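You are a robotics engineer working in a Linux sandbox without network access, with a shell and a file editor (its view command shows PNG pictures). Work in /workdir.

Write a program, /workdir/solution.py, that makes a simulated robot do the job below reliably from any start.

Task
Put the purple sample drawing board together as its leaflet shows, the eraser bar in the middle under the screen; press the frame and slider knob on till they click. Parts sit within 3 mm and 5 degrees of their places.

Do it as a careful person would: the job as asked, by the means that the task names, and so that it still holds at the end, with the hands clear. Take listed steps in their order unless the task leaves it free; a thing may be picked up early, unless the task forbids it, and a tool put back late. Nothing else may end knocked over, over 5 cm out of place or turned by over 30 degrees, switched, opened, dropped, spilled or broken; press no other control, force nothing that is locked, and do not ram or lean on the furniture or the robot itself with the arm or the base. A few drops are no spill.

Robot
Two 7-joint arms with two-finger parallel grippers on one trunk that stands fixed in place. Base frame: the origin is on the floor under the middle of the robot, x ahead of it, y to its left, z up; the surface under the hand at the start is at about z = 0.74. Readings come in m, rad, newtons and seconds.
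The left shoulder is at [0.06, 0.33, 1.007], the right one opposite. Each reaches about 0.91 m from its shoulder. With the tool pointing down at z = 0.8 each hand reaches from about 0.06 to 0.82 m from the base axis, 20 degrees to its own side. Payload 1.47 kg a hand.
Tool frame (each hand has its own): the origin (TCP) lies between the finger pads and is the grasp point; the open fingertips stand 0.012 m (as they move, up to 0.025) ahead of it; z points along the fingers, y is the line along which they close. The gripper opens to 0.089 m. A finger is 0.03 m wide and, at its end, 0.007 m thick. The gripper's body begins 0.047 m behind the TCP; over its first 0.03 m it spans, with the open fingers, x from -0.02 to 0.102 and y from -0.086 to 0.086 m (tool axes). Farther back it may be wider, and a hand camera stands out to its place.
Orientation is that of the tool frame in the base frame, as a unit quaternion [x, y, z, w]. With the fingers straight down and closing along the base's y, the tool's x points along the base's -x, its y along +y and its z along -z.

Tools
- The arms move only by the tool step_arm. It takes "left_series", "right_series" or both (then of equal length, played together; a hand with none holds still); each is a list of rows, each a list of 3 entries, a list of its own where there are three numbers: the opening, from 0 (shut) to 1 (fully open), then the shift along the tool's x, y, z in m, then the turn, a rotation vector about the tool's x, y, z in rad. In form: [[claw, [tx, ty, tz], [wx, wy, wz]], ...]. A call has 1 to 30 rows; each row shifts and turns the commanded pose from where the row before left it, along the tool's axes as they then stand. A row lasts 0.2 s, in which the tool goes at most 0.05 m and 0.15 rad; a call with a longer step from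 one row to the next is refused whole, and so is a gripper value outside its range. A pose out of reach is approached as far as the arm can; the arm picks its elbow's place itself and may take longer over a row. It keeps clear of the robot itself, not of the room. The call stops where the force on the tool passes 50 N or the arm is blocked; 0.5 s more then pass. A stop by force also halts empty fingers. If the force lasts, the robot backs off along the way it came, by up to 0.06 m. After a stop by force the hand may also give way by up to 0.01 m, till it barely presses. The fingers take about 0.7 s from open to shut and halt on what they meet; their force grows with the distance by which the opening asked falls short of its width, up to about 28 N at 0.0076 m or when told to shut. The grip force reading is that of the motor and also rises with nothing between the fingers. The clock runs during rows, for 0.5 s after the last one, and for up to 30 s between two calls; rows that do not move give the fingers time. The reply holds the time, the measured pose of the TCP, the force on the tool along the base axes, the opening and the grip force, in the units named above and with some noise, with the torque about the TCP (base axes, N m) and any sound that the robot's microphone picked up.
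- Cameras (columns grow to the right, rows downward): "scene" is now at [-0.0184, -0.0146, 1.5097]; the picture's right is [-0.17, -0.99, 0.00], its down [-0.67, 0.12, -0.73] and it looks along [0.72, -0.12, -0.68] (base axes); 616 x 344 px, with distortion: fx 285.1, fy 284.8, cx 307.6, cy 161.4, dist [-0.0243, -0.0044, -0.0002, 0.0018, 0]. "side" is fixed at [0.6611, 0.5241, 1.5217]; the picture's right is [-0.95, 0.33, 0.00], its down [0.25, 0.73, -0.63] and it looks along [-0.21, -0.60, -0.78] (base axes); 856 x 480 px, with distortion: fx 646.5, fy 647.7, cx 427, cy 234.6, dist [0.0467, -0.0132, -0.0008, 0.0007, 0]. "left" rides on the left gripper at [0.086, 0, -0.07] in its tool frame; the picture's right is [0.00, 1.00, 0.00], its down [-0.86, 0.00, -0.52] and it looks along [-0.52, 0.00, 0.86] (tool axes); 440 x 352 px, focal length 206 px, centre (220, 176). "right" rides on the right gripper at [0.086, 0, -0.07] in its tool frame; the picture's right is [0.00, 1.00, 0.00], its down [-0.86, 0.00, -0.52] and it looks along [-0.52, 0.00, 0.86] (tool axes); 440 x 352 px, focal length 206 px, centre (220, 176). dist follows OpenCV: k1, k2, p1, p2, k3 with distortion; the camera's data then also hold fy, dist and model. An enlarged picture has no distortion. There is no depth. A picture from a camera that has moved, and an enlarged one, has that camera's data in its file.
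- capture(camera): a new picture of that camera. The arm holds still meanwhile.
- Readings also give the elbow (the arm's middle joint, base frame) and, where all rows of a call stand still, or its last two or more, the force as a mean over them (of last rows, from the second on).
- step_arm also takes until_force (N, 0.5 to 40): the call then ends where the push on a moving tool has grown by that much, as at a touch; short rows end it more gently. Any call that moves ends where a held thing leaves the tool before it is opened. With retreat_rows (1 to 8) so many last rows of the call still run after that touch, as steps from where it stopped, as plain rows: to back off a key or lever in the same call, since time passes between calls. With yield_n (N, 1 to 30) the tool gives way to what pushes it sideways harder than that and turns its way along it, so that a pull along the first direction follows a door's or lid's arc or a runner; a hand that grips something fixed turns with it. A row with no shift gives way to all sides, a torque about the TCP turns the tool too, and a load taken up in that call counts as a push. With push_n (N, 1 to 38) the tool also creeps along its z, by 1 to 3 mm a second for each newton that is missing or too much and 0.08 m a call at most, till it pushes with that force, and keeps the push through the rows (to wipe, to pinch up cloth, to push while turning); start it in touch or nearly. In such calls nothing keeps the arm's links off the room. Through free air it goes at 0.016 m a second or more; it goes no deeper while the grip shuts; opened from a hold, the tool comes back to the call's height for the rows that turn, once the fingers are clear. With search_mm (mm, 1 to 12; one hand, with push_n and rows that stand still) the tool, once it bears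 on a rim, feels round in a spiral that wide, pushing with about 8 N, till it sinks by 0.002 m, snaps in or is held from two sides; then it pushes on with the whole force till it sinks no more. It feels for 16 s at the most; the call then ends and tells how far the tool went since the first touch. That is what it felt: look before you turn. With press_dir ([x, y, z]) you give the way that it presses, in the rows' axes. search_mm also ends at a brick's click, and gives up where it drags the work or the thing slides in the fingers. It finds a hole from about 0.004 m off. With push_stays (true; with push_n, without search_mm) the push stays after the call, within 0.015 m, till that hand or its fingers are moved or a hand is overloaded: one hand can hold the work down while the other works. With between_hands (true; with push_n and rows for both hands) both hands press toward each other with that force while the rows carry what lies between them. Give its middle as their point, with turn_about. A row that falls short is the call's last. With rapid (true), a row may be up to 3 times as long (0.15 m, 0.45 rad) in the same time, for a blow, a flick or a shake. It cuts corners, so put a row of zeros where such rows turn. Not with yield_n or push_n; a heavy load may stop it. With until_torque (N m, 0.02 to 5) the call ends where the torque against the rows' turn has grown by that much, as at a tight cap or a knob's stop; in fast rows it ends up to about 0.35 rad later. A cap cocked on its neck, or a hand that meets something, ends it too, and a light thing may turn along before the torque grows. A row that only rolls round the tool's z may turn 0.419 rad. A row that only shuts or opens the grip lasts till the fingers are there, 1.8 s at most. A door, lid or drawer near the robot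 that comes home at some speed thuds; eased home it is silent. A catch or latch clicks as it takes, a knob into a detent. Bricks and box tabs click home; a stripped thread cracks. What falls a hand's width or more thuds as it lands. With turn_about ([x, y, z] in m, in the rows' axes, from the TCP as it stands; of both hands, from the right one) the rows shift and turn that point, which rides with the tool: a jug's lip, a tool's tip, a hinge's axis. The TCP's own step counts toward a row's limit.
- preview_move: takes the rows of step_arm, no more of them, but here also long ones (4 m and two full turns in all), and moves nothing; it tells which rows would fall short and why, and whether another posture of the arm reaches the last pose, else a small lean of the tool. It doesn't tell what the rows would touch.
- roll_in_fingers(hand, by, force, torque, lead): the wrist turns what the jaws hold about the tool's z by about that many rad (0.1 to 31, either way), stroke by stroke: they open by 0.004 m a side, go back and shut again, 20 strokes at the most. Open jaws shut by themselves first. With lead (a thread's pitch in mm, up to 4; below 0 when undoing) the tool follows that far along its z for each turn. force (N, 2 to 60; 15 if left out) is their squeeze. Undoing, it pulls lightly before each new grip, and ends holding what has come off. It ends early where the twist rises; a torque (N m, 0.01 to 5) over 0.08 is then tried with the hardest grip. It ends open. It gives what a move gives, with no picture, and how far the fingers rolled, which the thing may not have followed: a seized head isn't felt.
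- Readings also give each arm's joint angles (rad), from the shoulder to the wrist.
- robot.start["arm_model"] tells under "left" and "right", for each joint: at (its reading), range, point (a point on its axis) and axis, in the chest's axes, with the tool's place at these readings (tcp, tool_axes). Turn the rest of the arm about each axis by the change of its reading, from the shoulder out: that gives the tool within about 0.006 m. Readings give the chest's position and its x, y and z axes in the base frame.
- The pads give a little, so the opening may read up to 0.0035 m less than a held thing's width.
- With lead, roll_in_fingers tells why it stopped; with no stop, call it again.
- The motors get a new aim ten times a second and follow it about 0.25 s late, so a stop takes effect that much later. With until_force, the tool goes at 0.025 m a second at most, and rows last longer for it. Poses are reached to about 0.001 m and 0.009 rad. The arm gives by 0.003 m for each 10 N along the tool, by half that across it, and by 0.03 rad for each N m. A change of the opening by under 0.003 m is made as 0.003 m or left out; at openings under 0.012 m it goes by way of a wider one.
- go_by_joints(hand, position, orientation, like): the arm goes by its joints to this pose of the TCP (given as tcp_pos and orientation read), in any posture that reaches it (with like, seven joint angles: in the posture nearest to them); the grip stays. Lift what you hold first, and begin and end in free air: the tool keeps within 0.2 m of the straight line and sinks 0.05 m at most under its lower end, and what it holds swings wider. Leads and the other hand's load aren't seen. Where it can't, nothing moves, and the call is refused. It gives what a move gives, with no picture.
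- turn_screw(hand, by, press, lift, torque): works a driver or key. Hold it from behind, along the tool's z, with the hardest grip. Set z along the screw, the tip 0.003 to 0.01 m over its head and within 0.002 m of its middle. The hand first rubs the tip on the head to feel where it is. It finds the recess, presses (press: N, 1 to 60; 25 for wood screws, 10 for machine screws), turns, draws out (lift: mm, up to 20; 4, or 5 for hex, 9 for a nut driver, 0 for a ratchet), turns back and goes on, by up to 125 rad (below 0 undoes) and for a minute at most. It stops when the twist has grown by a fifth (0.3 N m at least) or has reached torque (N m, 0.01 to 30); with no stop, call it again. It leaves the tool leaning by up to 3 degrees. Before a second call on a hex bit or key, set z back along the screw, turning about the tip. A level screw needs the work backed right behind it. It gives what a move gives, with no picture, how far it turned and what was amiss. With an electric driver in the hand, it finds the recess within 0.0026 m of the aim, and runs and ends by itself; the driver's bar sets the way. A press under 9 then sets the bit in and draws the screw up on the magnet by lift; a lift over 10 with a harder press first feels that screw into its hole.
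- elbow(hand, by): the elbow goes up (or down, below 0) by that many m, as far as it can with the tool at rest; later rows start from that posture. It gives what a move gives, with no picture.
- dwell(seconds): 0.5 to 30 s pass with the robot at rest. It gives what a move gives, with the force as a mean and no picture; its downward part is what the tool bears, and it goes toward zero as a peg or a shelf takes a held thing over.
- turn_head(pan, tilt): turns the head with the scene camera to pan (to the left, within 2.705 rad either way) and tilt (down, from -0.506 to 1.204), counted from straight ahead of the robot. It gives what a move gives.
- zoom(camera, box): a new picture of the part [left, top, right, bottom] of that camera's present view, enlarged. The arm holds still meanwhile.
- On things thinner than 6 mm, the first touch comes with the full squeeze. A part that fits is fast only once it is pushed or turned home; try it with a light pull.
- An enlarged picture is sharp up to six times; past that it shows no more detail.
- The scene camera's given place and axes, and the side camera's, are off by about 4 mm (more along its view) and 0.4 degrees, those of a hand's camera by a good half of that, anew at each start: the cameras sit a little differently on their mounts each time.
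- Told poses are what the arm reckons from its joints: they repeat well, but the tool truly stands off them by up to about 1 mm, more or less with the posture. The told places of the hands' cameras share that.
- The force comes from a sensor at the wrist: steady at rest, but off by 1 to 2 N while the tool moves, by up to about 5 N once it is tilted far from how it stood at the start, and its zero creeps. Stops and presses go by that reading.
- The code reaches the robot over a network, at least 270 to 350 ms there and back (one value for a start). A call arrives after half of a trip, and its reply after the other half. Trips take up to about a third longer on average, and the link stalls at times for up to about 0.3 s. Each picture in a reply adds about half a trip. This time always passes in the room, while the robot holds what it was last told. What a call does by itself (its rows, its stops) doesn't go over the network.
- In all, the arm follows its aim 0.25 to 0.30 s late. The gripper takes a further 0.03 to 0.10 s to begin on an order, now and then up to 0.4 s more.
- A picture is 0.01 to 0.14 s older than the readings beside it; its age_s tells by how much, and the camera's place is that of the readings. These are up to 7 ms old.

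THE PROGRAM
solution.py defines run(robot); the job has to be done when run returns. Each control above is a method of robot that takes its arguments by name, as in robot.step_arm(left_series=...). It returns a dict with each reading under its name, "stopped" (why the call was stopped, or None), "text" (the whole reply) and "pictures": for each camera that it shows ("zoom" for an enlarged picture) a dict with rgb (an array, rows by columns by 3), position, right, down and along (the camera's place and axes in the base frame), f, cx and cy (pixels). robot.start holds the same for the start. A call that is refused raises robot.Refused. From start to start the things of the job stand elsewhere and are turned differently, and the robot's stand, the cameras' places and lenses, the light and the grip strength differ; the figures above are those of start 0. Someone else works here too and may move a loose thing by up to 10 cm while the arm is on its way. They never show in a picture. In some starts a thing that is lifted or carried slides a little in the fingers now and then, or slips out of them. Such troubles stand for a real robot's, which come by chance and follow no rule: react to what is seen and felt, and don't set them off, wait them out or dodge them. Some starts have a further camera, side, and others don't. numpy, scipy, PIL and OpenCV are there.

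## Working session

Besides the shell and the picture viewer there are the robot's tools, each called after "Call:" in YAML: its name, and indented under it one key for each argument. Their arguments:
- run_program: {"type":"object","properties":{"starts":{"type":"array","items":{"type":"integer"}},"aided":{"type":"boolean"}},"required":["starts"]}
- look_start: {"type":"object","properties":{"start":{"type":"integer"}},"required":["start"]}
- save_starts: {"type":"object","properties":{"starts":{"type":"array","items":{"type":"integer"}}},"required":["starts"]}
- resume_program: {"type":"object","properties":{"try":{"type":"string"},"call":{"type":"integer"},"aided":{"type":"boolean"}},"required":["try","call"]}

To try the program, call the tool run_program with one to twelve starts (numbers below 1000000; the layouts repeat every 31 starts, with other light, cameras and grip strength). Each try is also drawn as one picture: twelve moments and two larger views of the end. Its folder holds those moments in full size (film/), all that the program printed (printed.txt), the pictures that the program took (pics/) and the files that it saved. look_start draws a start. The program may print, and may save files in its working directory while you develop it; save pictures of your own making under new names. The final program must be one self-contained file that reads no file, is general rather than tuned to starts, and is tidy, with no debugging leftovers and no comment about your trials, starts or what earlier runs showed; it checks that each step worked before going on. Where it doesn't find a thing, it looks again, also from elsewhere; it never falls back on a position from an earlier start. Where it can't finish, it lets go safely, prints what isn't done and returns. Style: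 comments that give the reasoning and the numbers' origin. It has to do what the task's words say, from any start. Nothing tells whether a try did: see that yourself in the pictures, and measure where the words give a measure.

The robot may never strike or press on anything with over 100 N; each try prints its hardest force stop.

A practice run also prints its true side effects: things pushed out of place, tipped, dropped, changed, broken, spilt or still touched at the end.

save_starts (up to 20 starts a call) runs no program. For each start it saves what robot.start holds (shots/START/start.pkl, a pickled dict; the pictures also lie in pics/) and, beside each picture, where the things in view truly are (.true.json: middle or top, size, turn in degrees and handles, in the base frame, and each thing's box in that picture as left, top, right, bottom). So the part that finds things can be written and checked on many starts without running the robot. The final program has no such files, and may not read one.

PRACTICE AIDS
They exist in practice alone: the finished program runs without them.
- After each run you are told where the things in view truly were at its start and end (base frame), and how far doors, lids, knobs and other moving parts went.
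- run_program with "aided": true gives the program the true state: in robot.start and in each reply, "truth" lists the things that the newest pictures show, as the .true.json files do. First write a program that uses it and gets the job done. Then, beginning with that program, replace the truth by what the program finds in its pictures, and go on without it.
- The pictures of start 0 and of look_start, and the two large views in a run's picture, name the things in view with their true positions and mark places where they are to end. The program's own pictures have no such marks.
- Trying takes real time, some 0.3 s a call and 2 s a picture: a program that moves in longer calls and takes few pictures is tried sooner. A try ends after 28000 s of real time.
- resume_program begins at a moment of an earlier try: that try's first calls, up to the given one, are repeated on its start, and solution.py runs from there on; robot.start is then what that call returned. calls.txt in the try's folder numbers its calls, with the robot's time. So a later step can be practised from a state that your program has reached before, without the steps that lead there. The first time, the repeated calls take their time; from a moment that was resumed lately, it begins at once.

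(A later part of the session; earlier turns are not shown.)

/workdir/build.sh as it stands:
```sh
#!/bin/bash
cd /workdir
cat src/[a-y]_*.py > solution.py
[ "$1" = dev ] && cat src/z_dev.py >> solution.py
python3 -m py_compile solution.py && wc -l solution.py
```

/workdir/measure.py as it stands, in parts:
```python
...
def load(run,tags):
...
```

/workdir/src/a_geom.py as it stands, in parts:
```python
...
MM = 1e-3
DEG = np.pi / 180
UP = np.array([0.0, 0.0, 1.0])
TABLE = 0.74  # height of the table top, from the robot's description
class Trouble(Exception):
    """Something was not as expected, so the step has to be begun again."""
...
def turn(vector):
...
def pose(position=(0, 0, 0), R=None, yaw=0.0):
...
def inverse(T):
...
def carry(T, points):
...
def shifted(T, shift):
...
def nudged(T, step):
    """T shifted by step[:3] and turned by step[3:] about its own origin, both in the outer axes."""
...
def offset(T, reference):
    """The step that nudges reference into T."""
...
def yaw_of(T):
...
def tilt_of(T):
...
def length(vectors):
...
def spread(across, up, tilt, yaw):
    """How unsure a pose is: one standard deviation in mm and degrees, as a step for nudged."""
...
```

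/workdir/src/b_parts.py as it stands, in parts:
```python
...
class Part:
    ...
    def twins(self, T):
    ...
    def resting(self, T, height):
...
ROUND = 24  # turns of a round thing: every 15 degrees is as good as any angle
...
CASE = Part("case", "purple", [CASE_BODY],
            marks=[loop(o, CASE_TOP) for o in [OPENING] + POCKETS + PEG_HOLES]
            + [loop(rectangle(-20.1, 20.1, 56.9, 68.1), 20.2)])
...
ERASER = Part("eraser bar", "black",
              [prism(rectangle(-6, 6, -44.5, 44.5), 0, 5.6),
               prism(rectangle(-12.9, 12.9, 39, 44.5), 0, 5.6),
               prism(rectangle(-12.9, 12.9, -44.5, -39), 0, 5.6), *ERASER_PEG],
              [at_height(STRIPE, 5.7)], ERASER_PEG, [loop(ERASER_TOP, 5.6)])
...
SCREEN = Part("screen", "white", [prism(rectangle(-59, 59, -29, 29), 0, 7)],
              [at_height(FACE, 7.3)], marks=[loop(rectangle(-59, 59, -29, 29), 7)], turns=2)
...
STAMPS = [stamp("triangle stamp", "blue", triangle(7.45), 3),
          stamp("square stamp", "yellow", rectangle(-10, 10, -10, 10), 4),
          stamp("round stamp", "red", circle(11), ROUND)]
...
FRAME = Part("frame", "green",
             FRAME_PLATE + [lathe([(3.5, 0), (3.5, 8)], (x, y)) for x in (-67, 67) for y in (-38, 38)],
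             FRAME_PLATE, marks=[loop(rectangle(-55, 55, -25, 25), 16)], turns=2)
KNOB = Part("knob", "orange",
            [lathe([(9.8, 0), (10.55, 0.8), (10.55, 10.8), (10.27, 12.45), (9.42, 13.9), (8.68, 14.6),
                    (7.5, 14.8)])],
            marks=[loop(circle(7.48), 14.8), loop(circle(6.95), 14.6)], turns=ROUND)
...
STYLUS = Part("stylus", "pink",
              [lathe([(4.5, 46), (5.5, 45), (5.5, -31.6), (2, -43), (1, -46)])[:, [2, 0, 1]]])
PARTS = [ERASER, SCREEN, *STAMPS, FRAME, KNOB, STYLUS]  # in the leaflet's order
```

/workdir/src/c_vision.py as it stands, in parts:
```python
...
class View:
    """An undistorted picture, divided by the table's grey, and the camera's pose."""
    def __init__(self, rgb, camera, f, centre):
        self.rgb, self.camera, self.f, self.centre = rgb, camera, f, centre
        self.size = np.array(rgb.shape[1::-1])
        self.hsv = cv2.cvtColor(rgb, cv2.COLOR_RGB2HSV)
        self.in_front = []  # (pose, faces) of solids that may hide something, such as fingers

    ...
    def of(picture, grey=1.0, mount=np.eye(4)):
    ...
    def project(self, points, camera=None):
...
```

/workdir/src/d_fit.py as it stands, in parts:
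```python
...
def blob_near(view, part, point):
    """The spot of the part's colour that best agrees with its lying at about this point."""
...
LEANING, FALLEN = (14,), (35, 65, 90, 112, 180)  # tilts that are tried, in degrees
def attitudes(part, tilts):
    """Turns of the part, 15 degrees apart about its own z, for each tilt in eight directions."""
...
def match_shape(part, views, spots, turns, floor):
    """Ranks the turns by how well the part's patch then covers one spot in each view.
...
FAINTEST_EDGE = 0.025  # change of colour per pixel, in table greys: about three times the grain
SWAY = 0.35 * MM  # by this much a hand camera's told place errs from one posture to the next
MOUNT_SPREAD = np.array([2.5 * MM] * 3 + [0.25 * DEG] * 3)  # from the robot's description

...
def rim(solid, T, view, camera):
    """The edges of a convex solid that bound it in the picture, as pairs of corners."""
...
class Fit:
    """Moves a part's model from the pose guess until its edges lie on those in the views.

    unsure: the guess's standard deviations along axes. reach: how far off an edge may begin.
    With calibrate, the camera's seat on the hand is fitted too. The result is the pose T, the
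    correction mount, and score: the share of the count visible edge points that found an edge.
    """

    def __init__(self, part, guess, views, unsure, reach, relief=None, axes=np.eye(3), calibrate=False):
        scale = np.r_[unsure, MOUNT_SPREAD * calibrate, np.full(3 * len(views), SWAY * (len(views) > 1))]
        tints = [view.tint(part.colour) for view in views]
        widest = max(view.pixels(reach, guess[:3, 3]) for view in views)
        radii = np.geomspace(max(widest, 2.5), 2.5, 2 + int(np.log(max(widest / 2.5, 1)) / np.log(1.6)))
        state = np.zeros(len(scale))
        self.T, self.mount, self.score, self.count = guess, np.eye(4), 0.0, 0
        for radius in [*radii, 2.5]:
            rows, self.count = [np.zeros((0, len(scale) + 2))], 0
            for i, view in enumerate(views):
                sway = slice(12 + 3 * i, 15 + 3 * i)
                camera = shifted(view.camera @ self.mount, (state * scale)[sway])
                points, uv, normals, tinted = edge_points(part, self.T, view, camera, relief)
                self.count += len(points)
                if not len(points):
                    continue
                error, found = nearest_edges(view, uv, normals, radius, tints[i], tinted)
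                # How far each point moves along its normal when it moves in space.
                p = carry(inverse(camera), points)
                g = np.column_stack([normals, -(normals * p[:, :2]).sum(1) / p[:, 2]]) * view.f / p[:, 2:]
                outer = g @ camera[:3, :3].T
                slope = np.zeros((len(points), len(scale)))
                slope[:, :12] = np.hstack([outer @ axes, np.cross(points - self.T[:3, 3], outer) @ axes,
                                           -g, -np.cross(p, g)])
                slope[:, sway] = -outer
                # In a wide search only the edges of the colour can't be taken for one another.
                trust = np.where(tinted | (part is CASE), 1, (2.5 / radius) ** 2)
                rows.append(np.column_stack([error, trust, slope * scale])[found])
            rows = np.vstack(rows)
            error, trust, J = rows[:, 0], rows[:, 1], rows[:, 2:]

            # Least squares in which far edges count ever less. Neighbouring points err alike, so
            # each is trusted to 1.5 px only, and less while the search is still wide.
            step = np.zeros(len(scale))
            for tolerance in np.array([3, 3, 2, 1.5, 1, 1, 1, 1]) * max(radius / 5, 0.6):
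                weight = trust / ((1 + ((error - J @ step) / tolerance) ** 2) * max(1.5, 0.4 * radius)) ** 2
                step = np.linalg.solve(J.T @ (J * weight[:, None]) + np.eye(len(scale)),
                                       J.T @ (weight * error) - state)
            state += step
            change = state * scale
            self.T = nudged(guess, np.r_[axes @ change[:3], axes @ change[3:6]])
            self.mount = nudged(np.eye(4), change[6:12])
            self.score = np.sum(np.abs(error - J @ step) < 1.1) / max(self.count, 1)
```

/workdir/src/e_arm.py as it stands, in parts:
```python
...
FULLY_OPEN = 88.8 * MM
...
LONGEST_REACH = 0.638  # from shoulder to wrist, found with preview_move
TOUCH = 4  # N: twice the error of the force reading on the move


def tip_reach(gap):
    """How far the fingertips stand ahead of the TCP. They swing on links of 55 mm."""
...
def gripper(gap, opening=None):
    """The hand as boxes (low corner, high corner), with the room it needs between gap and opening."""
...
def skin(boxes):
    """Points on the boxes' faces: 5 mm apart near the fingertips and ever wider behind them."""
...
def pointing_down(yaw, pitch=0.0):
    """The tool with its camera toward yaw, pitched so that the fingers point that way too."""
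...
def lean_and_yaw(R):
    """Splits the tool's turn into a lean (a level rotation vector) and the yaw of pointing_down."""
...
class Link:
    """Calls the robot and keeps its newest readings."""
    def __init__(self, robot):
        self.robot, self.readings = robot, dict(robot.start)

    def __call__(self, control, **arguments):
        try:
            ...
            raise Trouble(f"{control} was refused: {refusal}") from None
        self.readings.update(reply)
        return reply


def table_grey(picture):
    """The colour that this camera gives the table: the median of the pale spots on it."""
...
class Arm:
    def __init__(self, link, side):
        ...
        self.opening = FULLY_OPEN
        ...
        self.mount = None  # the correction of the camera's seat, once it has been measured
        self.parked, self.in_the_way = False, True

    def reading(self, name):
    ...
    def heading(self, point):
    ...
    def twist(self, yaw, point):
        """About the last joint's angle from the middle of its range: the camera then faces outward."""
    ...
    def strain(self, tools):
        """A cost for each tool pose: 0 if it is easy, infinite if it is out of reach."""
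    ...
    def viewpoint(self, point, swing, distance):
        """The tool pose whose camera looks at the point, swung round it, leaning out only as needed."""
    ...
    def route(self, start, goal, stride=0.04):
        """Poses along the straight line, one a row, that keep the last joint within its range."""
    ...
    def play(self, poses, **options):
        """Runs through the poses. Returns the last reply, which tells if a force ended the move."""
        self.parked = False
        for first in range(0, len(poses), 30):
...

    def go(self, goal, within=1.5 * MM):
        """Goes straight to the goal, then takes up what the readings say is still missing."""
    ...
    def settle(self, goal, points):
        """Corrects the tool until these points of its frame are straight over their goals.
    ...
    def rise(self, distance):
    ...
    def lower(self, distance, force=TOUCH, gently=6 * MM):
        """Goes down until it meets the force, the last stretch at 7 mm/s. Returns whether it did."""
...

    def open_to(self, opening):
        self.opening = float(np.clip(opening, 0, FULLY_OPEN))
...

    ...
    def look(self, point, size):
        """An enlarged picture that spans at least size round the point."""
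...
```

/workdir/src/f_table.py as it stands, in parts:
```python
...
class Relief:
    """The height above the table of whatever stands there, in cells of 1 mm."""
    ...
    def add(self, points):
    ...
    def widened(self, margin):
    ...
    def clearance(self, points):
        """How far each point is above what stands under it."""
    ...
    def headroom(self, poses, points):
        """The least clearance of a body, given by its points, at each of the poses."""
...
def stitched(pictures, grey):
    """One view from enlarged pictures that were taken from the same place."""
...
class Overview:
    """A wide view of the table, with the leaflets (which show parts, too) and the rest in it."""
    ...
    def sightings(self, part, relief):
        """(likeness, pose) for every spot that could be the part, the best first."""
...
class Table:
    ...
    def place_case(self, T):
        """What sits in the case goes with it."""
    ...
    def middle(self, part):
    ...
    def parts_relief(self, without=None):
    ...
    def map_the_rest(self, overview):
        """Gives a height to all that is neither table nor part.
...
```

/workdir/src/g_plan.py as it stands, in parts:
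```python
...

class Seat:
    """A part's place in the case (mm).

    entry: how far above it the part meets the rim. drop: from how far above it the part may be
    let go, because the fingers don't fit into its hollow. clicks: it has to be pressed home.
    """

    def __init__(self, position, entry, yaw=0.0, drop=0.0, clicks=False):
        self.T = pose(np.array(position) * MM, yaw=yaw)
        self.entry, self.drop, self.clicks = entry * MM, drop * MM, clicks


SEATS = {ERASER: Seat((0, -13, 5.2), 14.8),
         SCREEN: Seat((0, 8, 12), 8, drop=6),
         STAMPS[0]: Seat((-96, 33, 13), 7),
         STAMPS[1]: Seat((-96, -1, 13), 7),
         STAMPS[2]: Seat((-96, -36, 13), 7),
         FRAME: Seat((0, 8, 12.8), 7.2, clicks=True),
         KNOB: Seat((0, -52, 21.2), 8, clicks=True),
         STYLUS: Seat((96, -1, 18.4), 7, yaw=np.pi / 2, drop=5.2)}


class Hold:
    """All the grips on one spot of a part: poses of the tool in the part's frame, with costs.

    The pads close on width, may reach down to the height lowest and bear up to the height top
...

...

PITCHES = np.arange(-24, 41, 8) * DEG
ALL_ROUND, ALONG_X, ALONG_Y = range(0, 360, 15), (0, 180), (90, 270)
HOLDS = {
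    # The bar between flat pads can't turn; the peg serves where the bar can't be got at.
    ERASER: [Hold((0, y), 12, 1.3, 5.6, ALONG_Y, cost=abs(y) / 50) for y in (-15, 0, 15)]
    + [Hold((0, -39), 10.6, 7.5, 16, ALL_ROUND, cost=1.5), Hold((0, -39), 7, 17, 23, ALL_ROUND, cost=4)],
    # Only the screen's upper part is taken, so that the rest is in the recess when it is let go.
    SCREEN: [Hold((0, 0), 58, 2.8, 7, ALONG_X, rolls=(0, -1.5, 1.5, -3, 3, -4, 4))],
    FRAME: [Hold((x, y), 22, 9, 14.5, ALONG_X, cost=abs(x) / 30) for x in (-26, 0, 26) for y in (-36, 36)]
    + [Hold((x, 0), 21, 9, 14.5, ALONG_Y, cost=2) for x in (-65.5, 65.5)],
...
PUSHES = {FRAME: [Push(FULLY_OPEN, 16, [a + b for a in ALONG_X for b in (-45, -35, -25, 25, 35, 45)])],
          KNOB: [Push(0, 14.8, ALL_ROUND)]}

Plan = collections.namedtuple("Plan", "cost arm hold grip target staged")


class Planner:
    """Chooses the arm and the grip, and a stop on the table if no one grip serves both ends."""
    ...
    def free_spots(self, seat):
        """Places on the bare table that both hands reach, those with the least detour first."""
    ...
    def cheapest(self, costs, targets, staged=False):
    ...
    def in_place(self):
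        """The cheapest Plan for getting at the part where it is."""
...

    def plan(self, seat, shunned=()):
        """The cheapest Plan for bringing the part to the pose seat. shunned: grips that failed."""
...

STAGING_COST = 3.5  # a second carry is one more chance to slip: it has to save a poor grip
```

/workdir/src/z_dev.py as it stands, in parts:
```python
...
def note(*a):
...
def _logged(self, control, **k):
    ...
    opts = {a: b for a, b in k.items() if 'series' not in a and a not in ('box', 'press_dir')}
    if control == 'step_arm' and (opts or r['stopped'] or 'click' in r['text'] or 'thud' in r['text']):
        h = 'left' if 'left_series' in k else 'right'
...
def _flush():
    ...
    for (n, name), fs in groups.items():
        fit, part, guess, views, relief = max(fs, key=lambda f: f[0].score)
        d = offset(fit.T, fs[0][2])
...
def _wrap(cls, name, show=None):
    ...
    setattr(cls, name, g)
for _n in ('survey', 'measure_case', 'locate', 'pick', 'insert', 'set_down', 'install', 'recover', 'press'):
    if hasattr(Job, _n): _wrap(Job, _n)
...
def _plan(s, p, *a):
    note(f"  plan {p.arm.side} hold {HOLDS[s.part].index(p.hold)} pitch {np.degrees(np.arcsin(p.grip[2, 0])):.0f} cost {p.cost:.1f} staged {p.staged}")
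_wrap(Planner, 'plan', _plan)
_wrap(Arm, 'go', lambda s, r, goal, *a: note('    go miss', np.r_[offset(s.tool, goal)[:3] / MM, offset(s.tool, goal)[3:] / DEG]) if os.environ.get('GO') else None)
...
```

```bash
cd /workdir && python3 - <<'EOF'
def sub(path, pairs):
    s=open(path).read()
    for a,b in pairs:
        assert s.count(a)==1, (path, s.count(a), a)
        s=s.replace(a,b)
    open(path,'w').write(s)

sub('src/c_vision.py', [('''        self.in_front = []  #''','''        self.sway = 0.35 * MM  # by this much a hand camera's told place errs from posture to posture
        self.in_front = []  #''')])
sub('src/d_fit.py', [('''SWAY = 0.35 * MM  # by this much a hand camera's told place errs from one posture to the next
''',''),
('''np.full(3 * len(views), SWAY * (len(views) > 1))]''','''np.repeat([view.sway for view in views], 3) * (len(views) > 1)]'''),
('''    With calibrate, the camera's seat on the hand is fitted too. The result is the pose T, the
    correction mount, and score: the share of the count visible edge points that found an edge.
''','''    With calibrate, the camera's seat on the hand is fitted too. The result is the pose T, the
    corrections mount and sways (one for each view), and score: the share of the count visible
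    edge points that found an edge.
'''),
('''        self.T, self.mount, self.score, self.count = guess, np.eye(4), 0.0, 0
''','''        self.T, self.mount, self.sways = guess, np.eye(4), np.zeros((len(views), 3))
'''),
('''                sway = slice(12 + 3 * i, 15 + 3 * i)
                camera = shifted(view.camera @ self.mount, (state * scale)[sway])
''','''                camera = shifted(view.camera @ self.mount, self.sways[i])
'''),
('slope[:, sway] = -outer','slope[:, 12 + 3 * i:15 + 3 * i] = -outer'),
('''            self.mount = nudged(np.eye(4), change[6:12])
''','''            self.mount, self.sways = nudged(np.eye(4), change[6:12]), change[12:].reshape(-1, 3)
''')])
sub('src/e_arm.py', [('''        self.robot, self.readings = robot, dict(robot.start)
''','''        self.robot, self.readings = robot, dict(robot.start)
        self.clicks = 0  # how many the microphone has picked up
'''),
('''        self.readings.update(reply)
''','''        self.readings.update(reply)
        self.clicks += any(sound in str(reply.get("heard")) for sound in ("snap", "click"))
'''),
('''    def open_to(self, opening):''','''    def press(self, distance):
        """Goes down to a touch and presses ever harder until there is a click. Returns whether there was.

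        Under a push the arm gives way outward by about half of what it gives upward, and would
        shove the work along. So the aim goes inward as it goes down, and yields to what is left.
        """
        clicks, unloaded = self.link.clicks, np.array(self.reading("contact_force"))
        if not self.lower(distance):
            return False
        touch = self.aim
        inward = -turn(UP * self.heading(touch[:3, 3]))[:, 0]
        for _ in range(14):
            force = self.reading("contact_force") - unloaded
            if self.link.clicks > clicks or force[2] > HARDEST_PRESS:
                break
            self.play([shifted(self.aim, 3 * MM * (0.47 * inward - UP) + GIVE * force * (1, 1, 0))])
        self.play(self.route(self.aim, shifted(touch, UP * 2 * MM), stride=0.01))
        return self.link.clicks > clicks

    def open_to(self, opening):'''),
('''TOUCH = 4  # N: twice the error of the force reading on the move
''','''TOUCH = 4  # N: twice the error of the force reading on the move
HARDEST_PRESS = 35  # N: push fits take 30 at most, and one more step stays under the stop at 50
GIVE = 0.15 * MM  # the arm's give for each N across the tool, from its description
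''')])

p='src/g_plan.py'; s=open(p).read()
s=s.replace('''


STAGING_COST = 3.5  # a second carry is one more chance to slip: it has to save a poor grip
''','\n')
s=s.replace('''"Plan", "cost arm hold grip target staged")
''','''"Plan", "cost arm hold grip target staged")
STAGING_COST = 3.5  # a second carry is one more chance to slip: it has to save a poor grip
''')
s=s.replace("rolls=(0, -1.5, 1.5, -3, 3, -4, 4))],","rolls=(0, -1.5, 1.5, -3, 3, -4, 4))]\n    + [Hold((x, 0), 58, 2.8, 7, ALONG_X, cost=6) for x in (-40, 40)],")
s=s.replace('''PITCHES = np.arange''','''class Lift:
    """Grips across the handle of a part that has fallen over and lies at pose T.

    The handle is taken at the pads' rear corner, which is the lowest once the hand has pitched
    forward to stand the part up.
    """

    def __init__(self, T, handle, width):
        self.width, self.opening = width * MM, (width + 9) * MM
        self.skin = skin(gripper(self.width, self.opening))
        axis = np.arctan2(T[1, 2], T[0, 2])
        yaws = np.arange(0, 360, 15 if tilt_of(T) > 165 * DEG else 180) * DEG + axis
        turns = [pointing_down(yaw, pitch * DEG) for yaw in yaws for pitch in (-10, -5, 0, 10, 20, 30)]
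        spots = [(x * MM, 0, tip_reach(self.width) - 3.5 * MM) for x in (-9.5, 9.5)]
        grips = [pose(carry(T, np.array(handle) * MM) - R @ spots[int(R[:, 0] @ T[:3, 2] < -0.3)], R) for R in turns]
        self.grips, self.costs = inverse(T) @ np.array(grips), np.zeros(len(grips))


PITCHES = np.arange''')
s=s.replace('''
Plan = collections''','''HANDLES = {ERASER: ((0, -39, 13), 10.6), KNOB: ((0, 0, 6.5), 21), **dict.fromkeys(STAMPS, ((0, 0, 16.5), 12.4))}

Plan = collections''')
old=s[s.index("    def plan(self, seat, shunned"):]
new='''    def taking(self, shunned):
        """By arm and grip: the cost of taking the part. shunned: tool poses at which that failed."""
        T, relief = self.table.poses[self.part], self.close
        if self.table.rest.clearance(np.r_[T[:2, 3], TABLE]) < 0:
            # The rest is known only as a block, so it counts no higher than what lies on it.
            lowest = carry(T, self.part.corners)[:, 2].min() - TABLE
            relief = self.table.relief(self.part, rest=max(lowest - 1.5 * MM, 0)).widened(1.5 * MM)
        costs = self.costs([T], relief)[0] + self.grip_costs
        for failed in shunned:
            costs += 3 * np.array([length(offset(T @ grip, failed) * (1, 1, 1, 0.03, 0.03, 0.03)) < 0.02
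                                   for _, grip in self.choices])
        return costs

    def plan(self, seat, shunned=()):
        """The cheapest Plan for bringing the part to the pose seat."""
        part, taking = self.part, self.taking(shunned)
        seats = part.twins(seat)
        seating = self.costs(seats, self.close, SEATS[part].drop, releasing=True)
        plans = [self.cheapest(taking + seating, seats)]
        if plans[0].cost > STAGING_COST:
            spot = self.free_spots(seat)[0]
            stops = np.array([part.resting(pose(spot, yaw=yaw), TABLE) for yaw in np.arange(12) * 30 * DEG])
            stopping = self.costs(stops, self.close)
            onward = (stopping + seating.min(0) + self.grip_costs).min((1, 2), keepdims=True)
            plans.append(self.cheapest(taking + stopping + onward + STAGING_COST, stops, staged=True))
        return min(plans, key=lambda plan: plan.cost)

    def righting(self, shunned):
        """The Plan that leaves a fallen part as nearly upright as can be, for it to tip back by itself.

        The hand pitches outward by 56 degrees, where the wrist still clears the table. A part that
        points the wrong way for this is only put down in a better direction.
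        """
        taking, plans = self.taking(shunned), []
        for spot in self.free_spots(self.table.poses[self.part])[:40:4]:
            for arm, costs in zip(self.arms, taking):
                for (hold, grip), cost in zip(self.choices, costs):
                    for swing, pitch in ((0, 56), (90, 0)) if np.isfinite(cost) else ():
                        R = pointing_down(arm.heading(spot) + swing * DEG, pitch * DEG) @ grip[:3, :3].T
                        stop = self.part.resting(pose(spot, R), TABLE)
                        if self.roomy.headroom([stop @ grip], hold.skin) > -2 * MM:
                            total = cost + arm.strain(stop @ grip) + tilt_of(stop) / (8 * DEG)
                            plans.append(Plan(total, arm, hold, grip, stop, True))
        return min(plans, key=lambda plan: plan.cost, default=Plan(np.inf, *[None] * 5))
'''
s=s.replace(old,new)
open(p,'w').write(s)
EOF
cat > src/h_job.py <<'EOF'


# ---------------------------------------------------------------------------------------------
# The job
# ---------------------------------------------------------------------------------------------

TRIES = 6  # for each part
FLAT_ON_TABLE = np.array([1, 1, 0.1, 0.02, 0.02, 1])  # narrows a spread for what stands on the table


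def rolled_upright(T):
    """The stylus looks the same however it is rolled, so take its y as level."""
    y = np.cross(UP, T[:3, 0])
    y /= length(y)
    return pose(T[:3, 3], np.column_stack([T[:3, 0], y, np.cross(T[:3, 0], y)]))


def best_of(fits):
    """A pose that hides most of the part is easy to fit, so the number of edges found counts too."""
    most = max(fit.count * fit.score for fit in fits)
    return max(fits, key=lambda fit: fit.score * min(fit.count * fit.score / (0.8 * most + 1), 1))


class Job:
    def __init__(self, robot):
        self.link = Link(robot)
        self.arms = [Arm(self.link, side) for side in ("left", "right")]
        self.table = Table()
        self.head_error = np.zeros(3)  # what puts the head camera's places on those of the hands
        self.shunned = []  # tool poses at which a grip failed
        self.mistaken = []  # places where a close look showed no part
        self.clicked = set()
        self.load = None  # (part, its pose in the tool frame) while one is held
        self.case_measured = False

    # -- getting about

    def handiest(self, point):
        return min(self.arms, key=lambda arm: length(arm.shoulder - point) + 0.1 * arm.parked)

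    def travel(self, arm, goal):
        """Goes up, across and down, clear of all that is known, to the goal or as low over it as is safe."""
        for other in self.arms:
            if other is not arm and not other.parked:
                self.park(other)
        body, margin, carried = skin(gripper(max(arm.gap, arm.opening))), 20 * MM, None
        if self.load:
            carried, held = self.load
            body, margin = np.vstack([body, carry(held, carried.hull_points)]), 10 * MM
        relief = self.table.relief(without=carried).widened(10 * MM)
        way = np.array([arm.aim] + arm.route(arm.aim, goal, stride=0.01))
        safe = way[:, 2, 3] + margin - relief.headroom(way, body)
        corners = [shifted(T, UP * max(safe.max() - T[2, 3], 0)) for T in (arm.aim, goal)]
        end = shifted(goal, UP * max(safe[-1] - goal[2, 3], 0))
        if corners[0][2, 3] > arm.aim[2, 3] + MM:
            arm.rise(corners[0][2, 3] - arm.aim[2, 3])
        if corners[1][2, 3] > end[2, 3] + MM:
            arm.go(corners[1], within=4 * MM)
        arm.go(end)

    def park(self, arm):
        """Beside its shoulder a hand is clear of the other arm and of the head camera's view."""
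        place = np.array([0.33, 0.56 * arm.sign, 0.98])
        if arm.aim[2, 3] < 0.86:
            arm.rise(0.87 - arm.aim[2, 3])
        arm.go(pose(place, pointing_down(arm.heading(place) - 0.6 * arm.sign)), within=0.01)
        arm.parked = True

    def views_of(self, arm, point, size, swings):
        views = []
        for swing in swings:
            self.travel(arm, arm.viewpoint(point, swing * DEG, max(0.19, 0.85 * size)))
            views.append(arm.look(point, size))
        return views

    # -- finding things

    def overview(self):
        """The table as the head camera sees it, in four enlarged pictures."""
        for arm in self.arms:
            if not arm.parked:
                self.park(arm)
        self.link("turn_head", pan=0, tilt=0.9)
        whole = self.link("capture", camera="scene")["pictures"]["scene"]
        uv = View.of(whole).project([(x, y, TABLE) for x in (0.3, 0.95) for y in (-0.56, 0.54)])
        columns, rows = np.linspace(uv.min(0), uv.max(0), 3).T
        tiles = [self.link("zoom", camera="scene", box=[columns[i] - 3, rows[k] - 3, columns[i + 1] + 3, rows[k + 1] + 3])
                 ["pictures"]["zoom"] for i in (0, 1) for k in (0, 1)]
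        view = stitched(tiles, table_grey(whole))
        view.camera = shifted(view.camera, self.head_error)
        return Overview(view)

    def survey(self):
        """Finds the case, the loose parts and all else on the table anew."""
        overview, table = self.overview(), self.table
        found = overview.sightings(CASE, Relief())
        if not found:
            raise Trouble("the case is not to be seen")
        seen, known = found[0][1], table.poses.get(CASE)
        if known is None or length(seen[:2, 3] - known[:2, 3]) > 5 * MM or abs(np.sin(yaw_of(seen) - yaw_of(known))) > 0.04:
            if known is not None and np.cos(yaw_of(seen) - yaw_of(known)) < 0:
                seen = seen @ pose(yaw=np.pi)  # from afar its two ends look alike
            table.place_case(seen)
            self.case_measured = False
        self.sight_parts(overview)
        if not self.case_measured:
            self.measure_case(self.handiest(seen[:3, 3]))
            shift = (table.poses[CASE] - seen)[:3, 3] * (1, 1, 0)
            self.head_error += shift
            overview.view.camera = shifted(overview.view.camera, shift)
            self.sight_parts(overview)

    def sight_parts(self, overview):
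        table = self.table
        loose = [part for part in PARTS if part not in table.seated]
        for part in loose:
            table.poses.pop(part, None)
        relief = table.parts_relief()
        for part in loose:
            self.sight(part, overview, relief)
        table.map_the_rest(overview)

    def sight(self, part, overview, relief):
        found = [(likeness - 0.3 * sum(length(T[:2, 3] - p[:2]) < 0.02 for p in self.mistaken), T)
                 for likeness, T in overview.sightings(part, relief)]
        likeness, T = max(found, key=lambda f: f[0], default=(0, None))
        if likeness > 0.2:
            self.table.poses[part] = T

    def search(self, part):
        """Looks over the table with the hands, from both sides, for a part that the head can't see."""
        places = [self.table.middle(CASE)] + [np.array([x, y, TABLE]) for y in (0.2, -0.2) for x in (0.7, 0.45)]
        for place, swing in itertools.product(places, (-75, 75)):
            view, = self.views_of(self.handiest(place), place, 0.33, [swing])
            self.sight(part, Overview(view), self.table.parts_relief())
            if part in self.table.poses:
                return
        raise Trouble("it is not to be seen")

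    def measure_case(self, arm):
        """Three views from round the case show where it is, and how the camera sits on the hand."""
        table, first = self.table, arm.mount is None
        self.case_measured = False
        views = self.views_of(arm, table.middle(CASE), 0.28, (50 * arm.sign, 0, -50 * arm.sign))
        spots = [blob_near(view, CASE, table.middle(CASE)) for view in views]
        if any(spot is None for spot in spots):
            raise Trouble("the case is not where it was")
        relief = table.parts_relief(without=CASE).widened(2 * MM)
        turns = [table.poses[CASE][:3, :3] @ turn(UP * a) for a in (0, np.pi)]
        fit = max((Fit(CASE, pose(np.r_[T[:2, 3], TABLE], yaw=yaw_of(T)), views, spread(5, 1, 1, 3) * FLAT_ON_TABLE,
                       7 * MM, relief, calibrate=first)
                   for _, T in match_shape(CASE, views, spots, turns, TABLE)), key=lambda fit: fit.score)
        if fit.score < 0.65:
            raise Trouble("the case is not where it was")
        if first:
            arm.mount = fit.mount
        table.place_case(fit.T)
        self.case_measured = True

    def refit_case(self, views, relief):
        """The case as these views show it: a part in them then shares the camera's errors.

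        The case is light, so a finger or a part that rubs on it may have pushed it along.
        """
        relief, best = relief.widened(2 * MM), None
        for across, yaw, reach in (0.8, 0.25, 2), (3, 1.5, 6), (6, 3, 12):
            fit = Fit(CASE, self.table.poses[CASE], views, spread(across, 4, 2, yaw) * FLAT_ON_TABLE, reach * MM, relief)
            best = fit if best is None or fit.score > best.score + 0.05 else best
            if best.score > 0.88:
                break
        if best.score < 0.6:
            self.case_measured = False
            raise Trouble("the case is not where it was")
        self.table.place_case(best.T)
        for view, sway in zip(views, best.sways):
            view.camera, view.sway = shifted(view.camera, sway), 0.1 * MM

    def seat(self, part):
        """Where the part belongs. The knob belongs on the eraser's peg, wherever that has slid."""
        case = self.table.poses[CASE]
        seat = SEATS[part].T.copy()
        if part is KNOB:
            seat[:2, 3] = carry(inverse(case) @ self.table.poses[ERASER], PEG)[:2]
        return case @ seat

    def near_seat(self, part):
        return length(self.table.middle(part) - carry(self.seat(part), part.middle)) < 20 * MM

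    def misplacement(self, part):
        """How far the part is from its seat: (aside, above), both at its worst corner."""
        T = self.table.poses[part]
        corners = part.corners * ((0, 0, 1) if part.turns == ROUND else (1, 0, 0) if part is STYLUS else 1)
        errors = min((carry(T, corners) - carry(seat, corners) for seat in part.twins(self.seat(part))),
                     key=lambda e: length(e).max())
        note(f"aside {length(errors[:, :2]).max() / MM:.2f} above {errors[:, 2].max() / MM:.2f}")
        return length(errors[:, :2]).max(), errors[:, 2].max()

    def locate(self, arm, part):
        """Measures the part, however it lies, in two views from near by."""
        table, point = self.table, self.table.middle(part)
        if arm.mount is None:
            self.measure_case(arm)
        at_home = part in table.seated or self.near_seat(part)
        swings = sorted((-35, 35), key=lambda s: abs(s * DEG - arm.twist(yaw_of(arm.aim), arm.aim[:3, 3])))
        views = self.views_of(arm, point, max(2 * part.radius + 45 * MM, 0.13 * at_home), swings)
        if at_home:
            self.refit_case(views, table.parts_relief(without=CASE))
        guesses = [table.poses[part]]
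        if at_home:
            seat = min(part.twins(self.seat(part)), key=lambda T: length(offset(T, guesses[0])[3:]))
            slides = range(-40, 41, 4) if part is ERASER and SCREEN in table.seated else [0]
            guesses += [seat @ pose((x * MM, 0, 0)) for x in slides]
        relief = table.parts_relief(without=part).widened(1 * MM)
        fits = [Fit(part, T, views, spread(2, 2, 3, 3), 3 * MM, relief) for T in guesses]
        spots = [blob_near(view, part, point) for view in views]
        for tilts in ((0, *LEANING), FALLEN) if all(spot is not None for spot in spots) else ():
            for _, T in match_shape(part, views, spots, attitudes(part, tilts), point[2] - part.middle[2])[:6]:
                fits.append(Fit(part, T, views, spread(3, 4, 10, 8), 4 * MM, relief))
            if best_of(fits).score > 0.85:
                break
        fit = best_of(fits)
        if fit.score < 0.55 or fit.count < 60:
            self.mistaken.append(point)
            raise Trouble("it is not where it seemed to be")
        table.poses[part] = rolled_upright(fit.T) if part is STYLUS else fit.T

        # That a thing stands level, or on the table, is known better than it can be seen.
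        if tilt_of(table.poses[part]) < 15 * DEG:
            level = pose(table.middle(part), yaw=yaw_of(table.poses[part])) @ pose(-part.middle)
            standing = part.resting(level, TABLE)
            T, up = (standing, 0.15) if abs(level[2, 3] - standing[2, 3]) < 2.5 * MM else (level, 1.5)
            upright = Fit(part, T, views, spread(1.5, up, 0.02, 1.5), 2 * MM, relief)
            if upright.score > fit.score - 0.05:
                table.poses[part] = upright.T

    # -- handling them

    def grasp(self, part, plan):
        arm, hold, table = plan.arm, plan.hold, self.table
        if not np.isfinite(plan.cost):
            raise Trouble("no grip reaches it")
        if arm.mount is None:
            self.measure_case(arm)
        self.travel(arm, shifted(table.poses[part] @ plan.grip, UP * 20 * MM))
        # It may have been moved meanwhile, and this posture has its own small errors.
        view = arm.look(table.middle(part), 2 * part.radius + 15 * MM)
        fit = Fit(part, table.poses[part], [view], spread(1, 0.3, 0.2, 1), 3 * MM, table.parts_relief(part).widened(1 * MM))
        if fit.score < 0.5:
            raise Trouble("it is no longer where it was")
        table.poses[part] = fit.T
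        grip = fit.T @ plan.grip
        self.shunned.append(grip)
        arm.opening = hold.opening
        arm.go(shifted(grip, UP * (arm.aim[2, 3] - grip[2, 3])), within=0.9 * MM)
        touched = arm.lower(arm.aim[2, 3] - grip[2, 3])
        if touched and arm.tool[2, 3] > grip[2, 3] + 1.2 * MM:
            raise Trouble("the fingers met something on the way down")
        arm.go(shifted(grip, UP * 0.7 * MM * touched), within=0.8 * MM)
        arm.open_to(0)
        if not -3.5 * MM < arm.gap - hold.width < 2 * MM:  # the pads give by up to 3.5 mm
            raise Trouble("the fingers did not close on it")
        self.shunned.pop()
        # Closing has brought the part to the middle between the pads.
        self.load = part, shifted(inverse(arm.tool) @ fit.T, (0, (inverse(grip) @ arm.tool)[1, 3], 0))

    def refit_load(self, arm, view):
        """Measures the held part. It is mostly as it was taken, but it may have slid down or swung."""
        part, held = self.load
        T, axes = arm.tool @ held, turn(UP * lean_and_yaw(arm.tool)[1])
        firm = Fit(part, T, [view], np.r_[0.3 * MM, 0.5 * MM, 0.3 * MM, 0.4 * DEG, 0.4 * DEG, 1 * DEG], 1.5 * MM, axes=axes)
        slid = [Fit(part, shifted(T, -UP * down * MM), [view], np.r_[0.7 * MM, 0.5 * MM, 2 * MM, 1.5 * DEG, 4 * DEG, 2 * DEG],
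                    3 * MM, axes=axes) for down in (0, 3.5, 7)]
        fit = max(slid, key=lambda fit: fit.score)
        fit = firm if firm.score > fit.score - 0.08 else fit
        if fit.score < 0.45:
            raise Trouble("it is not in the fingers as it was")
        self.load = part, inverse(arm.tool) @ fit.T
        view.in_front += [(fit.T, faces) for faces in part.faces]
        return fit.T

    def align(self, arm, twin, height):
        """Brings the held part straight over its seat, by pictures that show it and the case."""
        part = self.load[0]
        for _ in range(3):
            view = arm.look(carry(arm.tool @ self.load[1], part.middle), max(2 * part.radius + 10 * MM, 0.11))
            T = self.refit_load(arm, view)
            self.refit_case([view], self.table.parts_relief(without=(CASE, part)))
            goal = shifted(self.seat(part) @ twin, UP * height)
            error = carry(T, part.corners) - carry(goal, part.corners)
            note(f"align: {length(error[:, :2]).max() / MM:.2f} {abs(error[:, 2]).max() / MM:.2f}")
            goal = goal @ inverse(self.load[1])
            if length(error).max() < 2.5 * MM:
                break
            arm.go(shifted(goal, UP * max(arm.aim[2, 3] - goal[2, 3], 0)))
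            if arm.aim[2, 3] - goal[2, 3] > 0.5 * MM and arm.lower(arm.aim[2, 3] - goal[2, 3], gently=2 * MM):
                raise Trouble("it met something over its place")
        arm.settle(goal, carry(self.load[1], part.corners))

    def insert(self, part, plan):
        arm, seat = plan.arm, SEATS[part]
        twin = inverse(self.seat(part)) @ plan.target
        twin[:3, 3] = 0
        self.travel(arm, shifted(plan.target, UP * (seat.entry + 10 * MM)) @ inverse(self.load[1]))

        def missing():
            return (arm.tool @ self.load[1] - self.seat(part))[2, 3]

        for attempt in range(4):
            self.align(arm, twin, seat.entry + 2 * MM)
            arm.lower(missing() + 0.5 * MM, gently=1)
            note(f"down: missing {missing() / MM:.1f}")
            if missing() > seat.stuck and attempt:
                inward = -turn(UP * arm.heading(arm.aim[:3, 3]))[:, 0]
                way = arm.aim[:3, :3].T @ (0.47 * inward - UP)
                arm.play([arm.aim], push_n=8, search_mm=3, press_dir=(way / length(way)).tolist())
                note(f"searched: missing {missing() / MM:.1f}")
            if missing() < seat.stuck:
                break
            arm.rise(seat.entry + 3 * MM - missing())
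        else:
            raise Trouble("it does not go in")
        self.let_go(arm)
        self.table.poses[part] = self.seat(part) @ twin

    def let_go(self, arm):
        part, held = self.load
        self.table.poses[part], self.load = arm.tool @ held, None
        arm.rise(0.7 * MM)  # fingers that bear on the case would drag it along as they open
        arm.open_to(arm.gap + 5 * MM)
        arm.rise(25 * MM)
        arm.open_to(FULLY_OPEN)

    def set_down(self, arm, target):
        tool = target @ inverse(self.load[1])
        self.travel(arm, shifted(tool, UP * 10 * MM))
        arm.lower(arm.aim[2, 3] - tool[2, 3] + 1.5 * MM, gently=10 * MM)
        self.let_go(arm)

    def press_home(self, part):
        plan = Planner(self.table, self.arms, part, PUSHES).in_place()
        if not np.isfinite(plan.cost):
            raise Trouble("the fingertips can't get at it")
        arm, tool = plan.arm, plan.target @ plan.grip
        self.travel(arm, shifted(tool, UP * 20 * MM))
        arm.open_to(plan.hold.opening)
        arm.go(shifted(tool, UP * 6 * MM))
        if arm.press(10 * MM):
            self.clicked.add(part)
        arm.rise(20 * MM)
        arm.open_to(FULLY_OPEN)

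    def centre_slider(self):
        """The eraser bar runs lightly, so it may have left the middle. The knob slides it back."""
        table = self.table
        for _ in range(4):
            case = table.poses[CASE]
            away = case[:3, 0] * (inverse(case) @ table.poses[KNOB])[0, 3]
            table.poses[ERASER] = shifted(self.seat(ERASER), away)
            note(f"slider {length(away) / MM:.1f}")
            if length(away) < 1.3 * MM:  # the bar's play adds up to 1.2 mm at its middle
                return
            plan = Planner(table, self.arms, KNOB).in_place()
            self.grasp(KNOB, plan)
            plan.arm.play(plan.arm.route(plan.arm.aim, shifted(plan.arm.aim, -away), stride=3 * MM), until_force=10)
            self.let_go(plan.arm)
            table.poses[ERASER] = self.seat(ERASER)
            self.locate(plan.arm, KNOB)
        raise Trouble("the slider does not stay in the middle")

    def install(self, part):
        table = self.table
        if part not in table.poses:
            self.search(part)
        if part is KNOB and part not in self.clicked:
            self.locate(self.handiest(table.middle(ERASER)), ERASER)
        arm = self.handiest(table.middle(part))
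        for _ in range(6):
            self.locate(arm, part)
            aside, above = self.misplacement(part)
            clicks = self.link.clicks
            if part in PUSHES and part not in self.clicked and aside < 2.5 * MM and above < 4 * MM:
                self.press_home(part)
                continue
            if aside < 2 * MM and above < 1.5 * MM:
                table.seated.append(part)
                return
            if part in HANDLES and tilt_of(table.poses[part]) > 50 * DEG:
                lift = {part: [Lift(table.poses[part], *HANDLES[part])]}
                plan = Planner(table, self.arms, part, lift).righting(self.shunned)
            else:
                plan = Planner(table, self.arms, part).plan(self.seat(part), self.shunned)
            self.grasp(part, plan)
            arm = plan.arm
            arm.rise(15 * MM)
            if plan.staged:
                self.set_down(arm, plan.target)
            else:
                self.insert(part, plan)
                if self.link.clicks > clicks:
                    self.clicked.add(part)
        raise Trouble("it does not sit")

    def inspect(self):
        """A last look at the parts that the later steps could have disturbed."""
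        table = self.table
        for part in (*STAMPS, KNOB):
            table.seated.remove(part)
            self.locate(self.handiest(table.middle(part)), part)
            if part is not KNOB and max(self.misplacement(part)) > 2.5 * MM:
                raise Trouble(f"the {part.name} has left its place")
            table.seated.append(part)
        self.centre_slider()

    def recover(self):
        """Puts down what is still held, and leaves both hands open and off the table."""
        for arm in self.arms:
            if arm.parked:
                continue
            arm.aim = arm.tool
            if self.load and arm.gap > 3 * MM and self.load[0] in self.clicked:
                self.let_go(arm)
            elif self.load and arm.gap > 3 * MM:
                part, held = self.load
                spot = Planner(self.table, self.arms, part).free_spots(arm.tool)[0]
                stops = np.array([part.resting(pose(spot, turn(UP * yaw * DEG) @ (arm.tool @ held)[:3, :3]), TABLE)
                                  for yaw in (0, -30, 30, -60, 60, -90, 90)])
                self.set_down(arm, stops[np.argmin(arm.strain(stops @ inverse(held)) + 0.1 * np.arange(7))])
            elif self.load:
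                self.table.poses.pop(self.load[0])
            self.load = None
            if arm.opening < FULLY_OPEN:
                arm.open_to(max(arm.opening, arm.gap + 5 * MM))
                arm.rise(30 * MM)
                arm.open_to(FULLY_OPEN)

    def do(self):
        """Works through the leaflet. Returns whether all is done and has been inspected."""
        failures, surveyed = collections.Counter(), False
        while max(failures.values(), default=0) < TRIES:
            part = next((part for part in PARTS if part not in self.table.seated), None)
            try:
                if not surveyed:
                    self.recover()
                    self.survey()
                    surveyed = True
                if part is None:
                    self.inspect()
                    return True
                self.install(part)
            except Trouble as trouble:
                print(f"{part.name if part else 'last look'}: {trouble}")
                failures[part] += 1
                surveyed = False
        return False

    def withdraw(self):
        try:
            self.recover()
        except Trouble:  # there is no way to a free spot, so it is put down where it is
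            for arm in self.arms:
                if self.load and not arm.parked:
                    arm.aim = arm.tool
                    arm.lower(arm.aim[2, 3] - TABLE)
                    self.let_go(arm)
        for arm in self.arms:
            if not arm.parked:
                self.park(arm)


def run(robot):
    job = Job(robot)
    done = job.do()
    try:
        job.withdraw()
    except Trouble as trouble:
        print(f"The hands could not be withdrawn: {trouble}")
    undone = [part.name for part in PARTS if part not in job.table.seated]
    print("The drawing board is put together." if done else f"Not done: {', '.join(undone) or 'centring the slider'}.")
EOF
python3 - <<'EOF'
def sub(path, pairs):
    s=open(path).read()
    for a,b in pairs:
        assert s.count(a)==1, (path, s.count(a), a)
        s=s.replace(a,b)
    open(path,'w').write(s)
sub('src/e_arm.py',[("self.parked, self.in_the_way = False, True","self.parked = False")])
s=open('src/g_plan.py').read()
old=s[s.index("class Seat:"):s.index("class Hold:")]
new='''class Seat:
    """A part's place in the case (mm).

    entry: how far above it the part meets the rim. stuck: a part that stops higher above it than
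    this has not gone in. drop: from how far above it the part may be let go, because the fingers
    don't fit into its hollow.
    """

    def __init__(self, position, entry, stuck, yaw=0.0, drop=0.0):
        self.T = pose(np.array(position) * MM, yaw=yaw)
        self.entry, self.stuck, self.drop = entry * MM, stuck * MM, drop * MM


SEATS = {ERASER: Seat((0, -13, 5.2), 14.8, 6),
         SCREEN: Seat((0, 8, 12), 8, 6.8, drop=6),
         STAMPS[0]: Seat((-96, 33, 13), 7, 4.8),
         STAMPS[1]: Seat((-96, -1, 13), 7, 4.8),
         STAMPS[2]: Seat((-96, -36, 13), 7, 4.8),
         FRAME: Seat((0, 8, 12.8), 7.2, 5.5),
         KNOB: Seat((0, -52, 21.2), 8, 5.5),
         STYLUS: Seat((96, -1, 18.4), 7, 6.5, yaw=np.pi / 2, drop=5.2)}
PEG = np.array([0, -39, 20]) * MM  # the part of the eraser bar that takes the knob


'''
open('src/g_plan.py','w').write(s.replace(old,new))
sub('src/z_dev.py',[("'locate', 'pick', 'insert', 'set_down', 'install', 'recover', 'press')","'locate', 'grasp', 'insert', 'set_down', 'install', 'recover', 'press_home', 'search', 'inspect')"),
("'click' in r['text'] or 'thud' in r['text']","'heard' in r"),
("""    note(f"  plan {p.arm.side} hold {HOLDS[s.part].index(p.hold)} pitch {np.degrees(np.arcsin(p.grip[2, 0])):.0f} cost {p.cost:.1f} staged {p.staged}")
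_wrap(Planner, 'plan', _plan)""","""    if p.arm is None: return note("  plan none")
    note(f"  plan {p.arm.side} hold {s.holds.index(p.hold)} pitch {np.degrees(np.arcsin(p.grip[2, 0])):.0f} roll {np.degrees(np.arcsin(p.grip[2, 1])):.0f} cost {p.cost:.1f} staged {p.staged} tilt after {tilt_of(p.target) / DEG:.0f}")
for _n in ('plan', 'in_place', 'righting'): _wrap(Planner, _n, _plan)"""),
("fit, part, guess, views, relief = max(fs, key=lambda f: f[0].score)","fit = best_of([f[0] for f in fs]); fit, part, guess, views, relief = next(f for f in fs if f[0] is fit)"),
])
EOF
./build.sh dev
```

```text
1690 solution.py
```

Call:
run_program:
  starts: [2]

```text
start 2: the program ran to its end; ended at 680 s after 419 calls; force stops 0; side effects: none; picture: runs/019_start2/film.png
truly, at the start (base frame, m): drawing board case middle [0.549, -0.037, 0.75], turned -177.0 degrees; eraser bar middle [0.645, 0.1, 0.752], turned -89.0 degrees; screen panel middle [0.692, 0.221, 0.76], turned -101.0 degrees; round shape stamp middle [0.723, -0.089, 0.751], turned 68.0 degrees; square shape stamp middle [0.71, -0.021, 0.751], turned 44.0 degrees; triangle shape stamp middle [0.721, 0.054, 0.751], turned -29.0 degrees; drawing stylus middle [0.534, 0.253, 0.761], turned -101.0 degrees; screen frame middle [0.677, -0.221, 0.748], turned -128.0 degrees; slider knob middle [0.567, 0.093, 0.747], turned -160.0 degrees; capital a sign letter middle [0.575, 0.395, 0.765], turned 170.0 degrees; capital h sign letter middle [0.66, 0.37, 0.765], turned -82.0 degrees; capital b sign letter middle [0.645, 0.445, 0.765], turned -110.0 degrees; capital h sign letter middle [0.56, 0.48, 0.765], turned -78.0 degrees; parts rest middle [0.624, 0.235, 0.75], turned -101.0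 degrees; capital p sign letter middle [0.73, 0.435, 0.765], turned -165.0 degrees; capital t sign letter middle [0.555, 0.57, 0.765], turned -125.0 degrees
truly, at the end (base frame, m): drawing board case middle [0.55, -0.038, 0.75], turned -177.0 degrees; eraser bar middle [0.548, -0.025, 0.757], turned -177.0 degrees; screen panel middle [0.551, -0.046, 0.756], turned 3.0 degrees; round shape stamp middle [0.644, 0.003, 0.764], turned 0.0 degrees; square shape stamp middle [0.646, -0.031, 0.764], turned 3.0 degrees; triangle shape stamp middle [0.651, -0.063, 0.764], turned -57.0 degrees; drawing stylus middle [0.454, -0.043, 0.76], turned -86.0 degrees; screen frame middle [0.551, -0.046, 0.761], turned -176.0 degrees; slider knob middle [0.546, 0.014, 0.769], turned 173.0 degrees; pink birthday box left front ear middle [0.318, -0.603, 0.741], turned to -0.0 degrees (shut 90.0, open 0.0); pink birthday box left side middle [0.41, -0.603, 0.741], turned to -0.0 degrees (shut 90.0, open 0.0); ring case middle [0.44, -0.495, 0.753], turned -80.0 degrees; pink birthday box front wall middle [0.318, -0.71, 0.741], turned to -0.0 degrees (shut 90.0, open 0.0); pink birthday box wall top middle [0.289, -0.71, 0.741], turned to -0.0 degrees (shut 90.0, open 0.0); pink birthday box inner wall middle [0.261, -0.71, 0.741], turned to -0.0 degrees (shut 90.0, open 0.0); pink birthday box middle [0.41, -0.71, 0.741], turned -90.0 degrees
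truly, parts that move: pink birthday box left front ear turns from 90 (shut) to 0 (open) degrees: -0 at the start, -0 to -0 on the way, -0 at the end; pink birthday box left side turns from 90 (shut) to 0 (open) degrees: -0 at the start, -0 to -0 on the way, -0 at the end; pink birthday box front wall turns from 90 (shut) to 0 (open) degrees: -0 at the start, -0 to -0 on the way, -0 at the end; pink birthday box wall top turns from 90 (shut) to 0 (open) degrees: -0 at the start, -0 to -0 on the way, -0 at the end; pink birthday box inner wall turns from 90 (shut) to 0 (open) degrees: -0 at the start, -0 to -0 on the way, -0 at the end
round stamp: it is no longer where it was
stylus: no grip reaches it
stylus: no grip reaches it
stylus: no grip reaches it
stylus: no grip reaches it
stylus: no grip reaches it
stylus: no grip reaches it
Not done: stylus.
```

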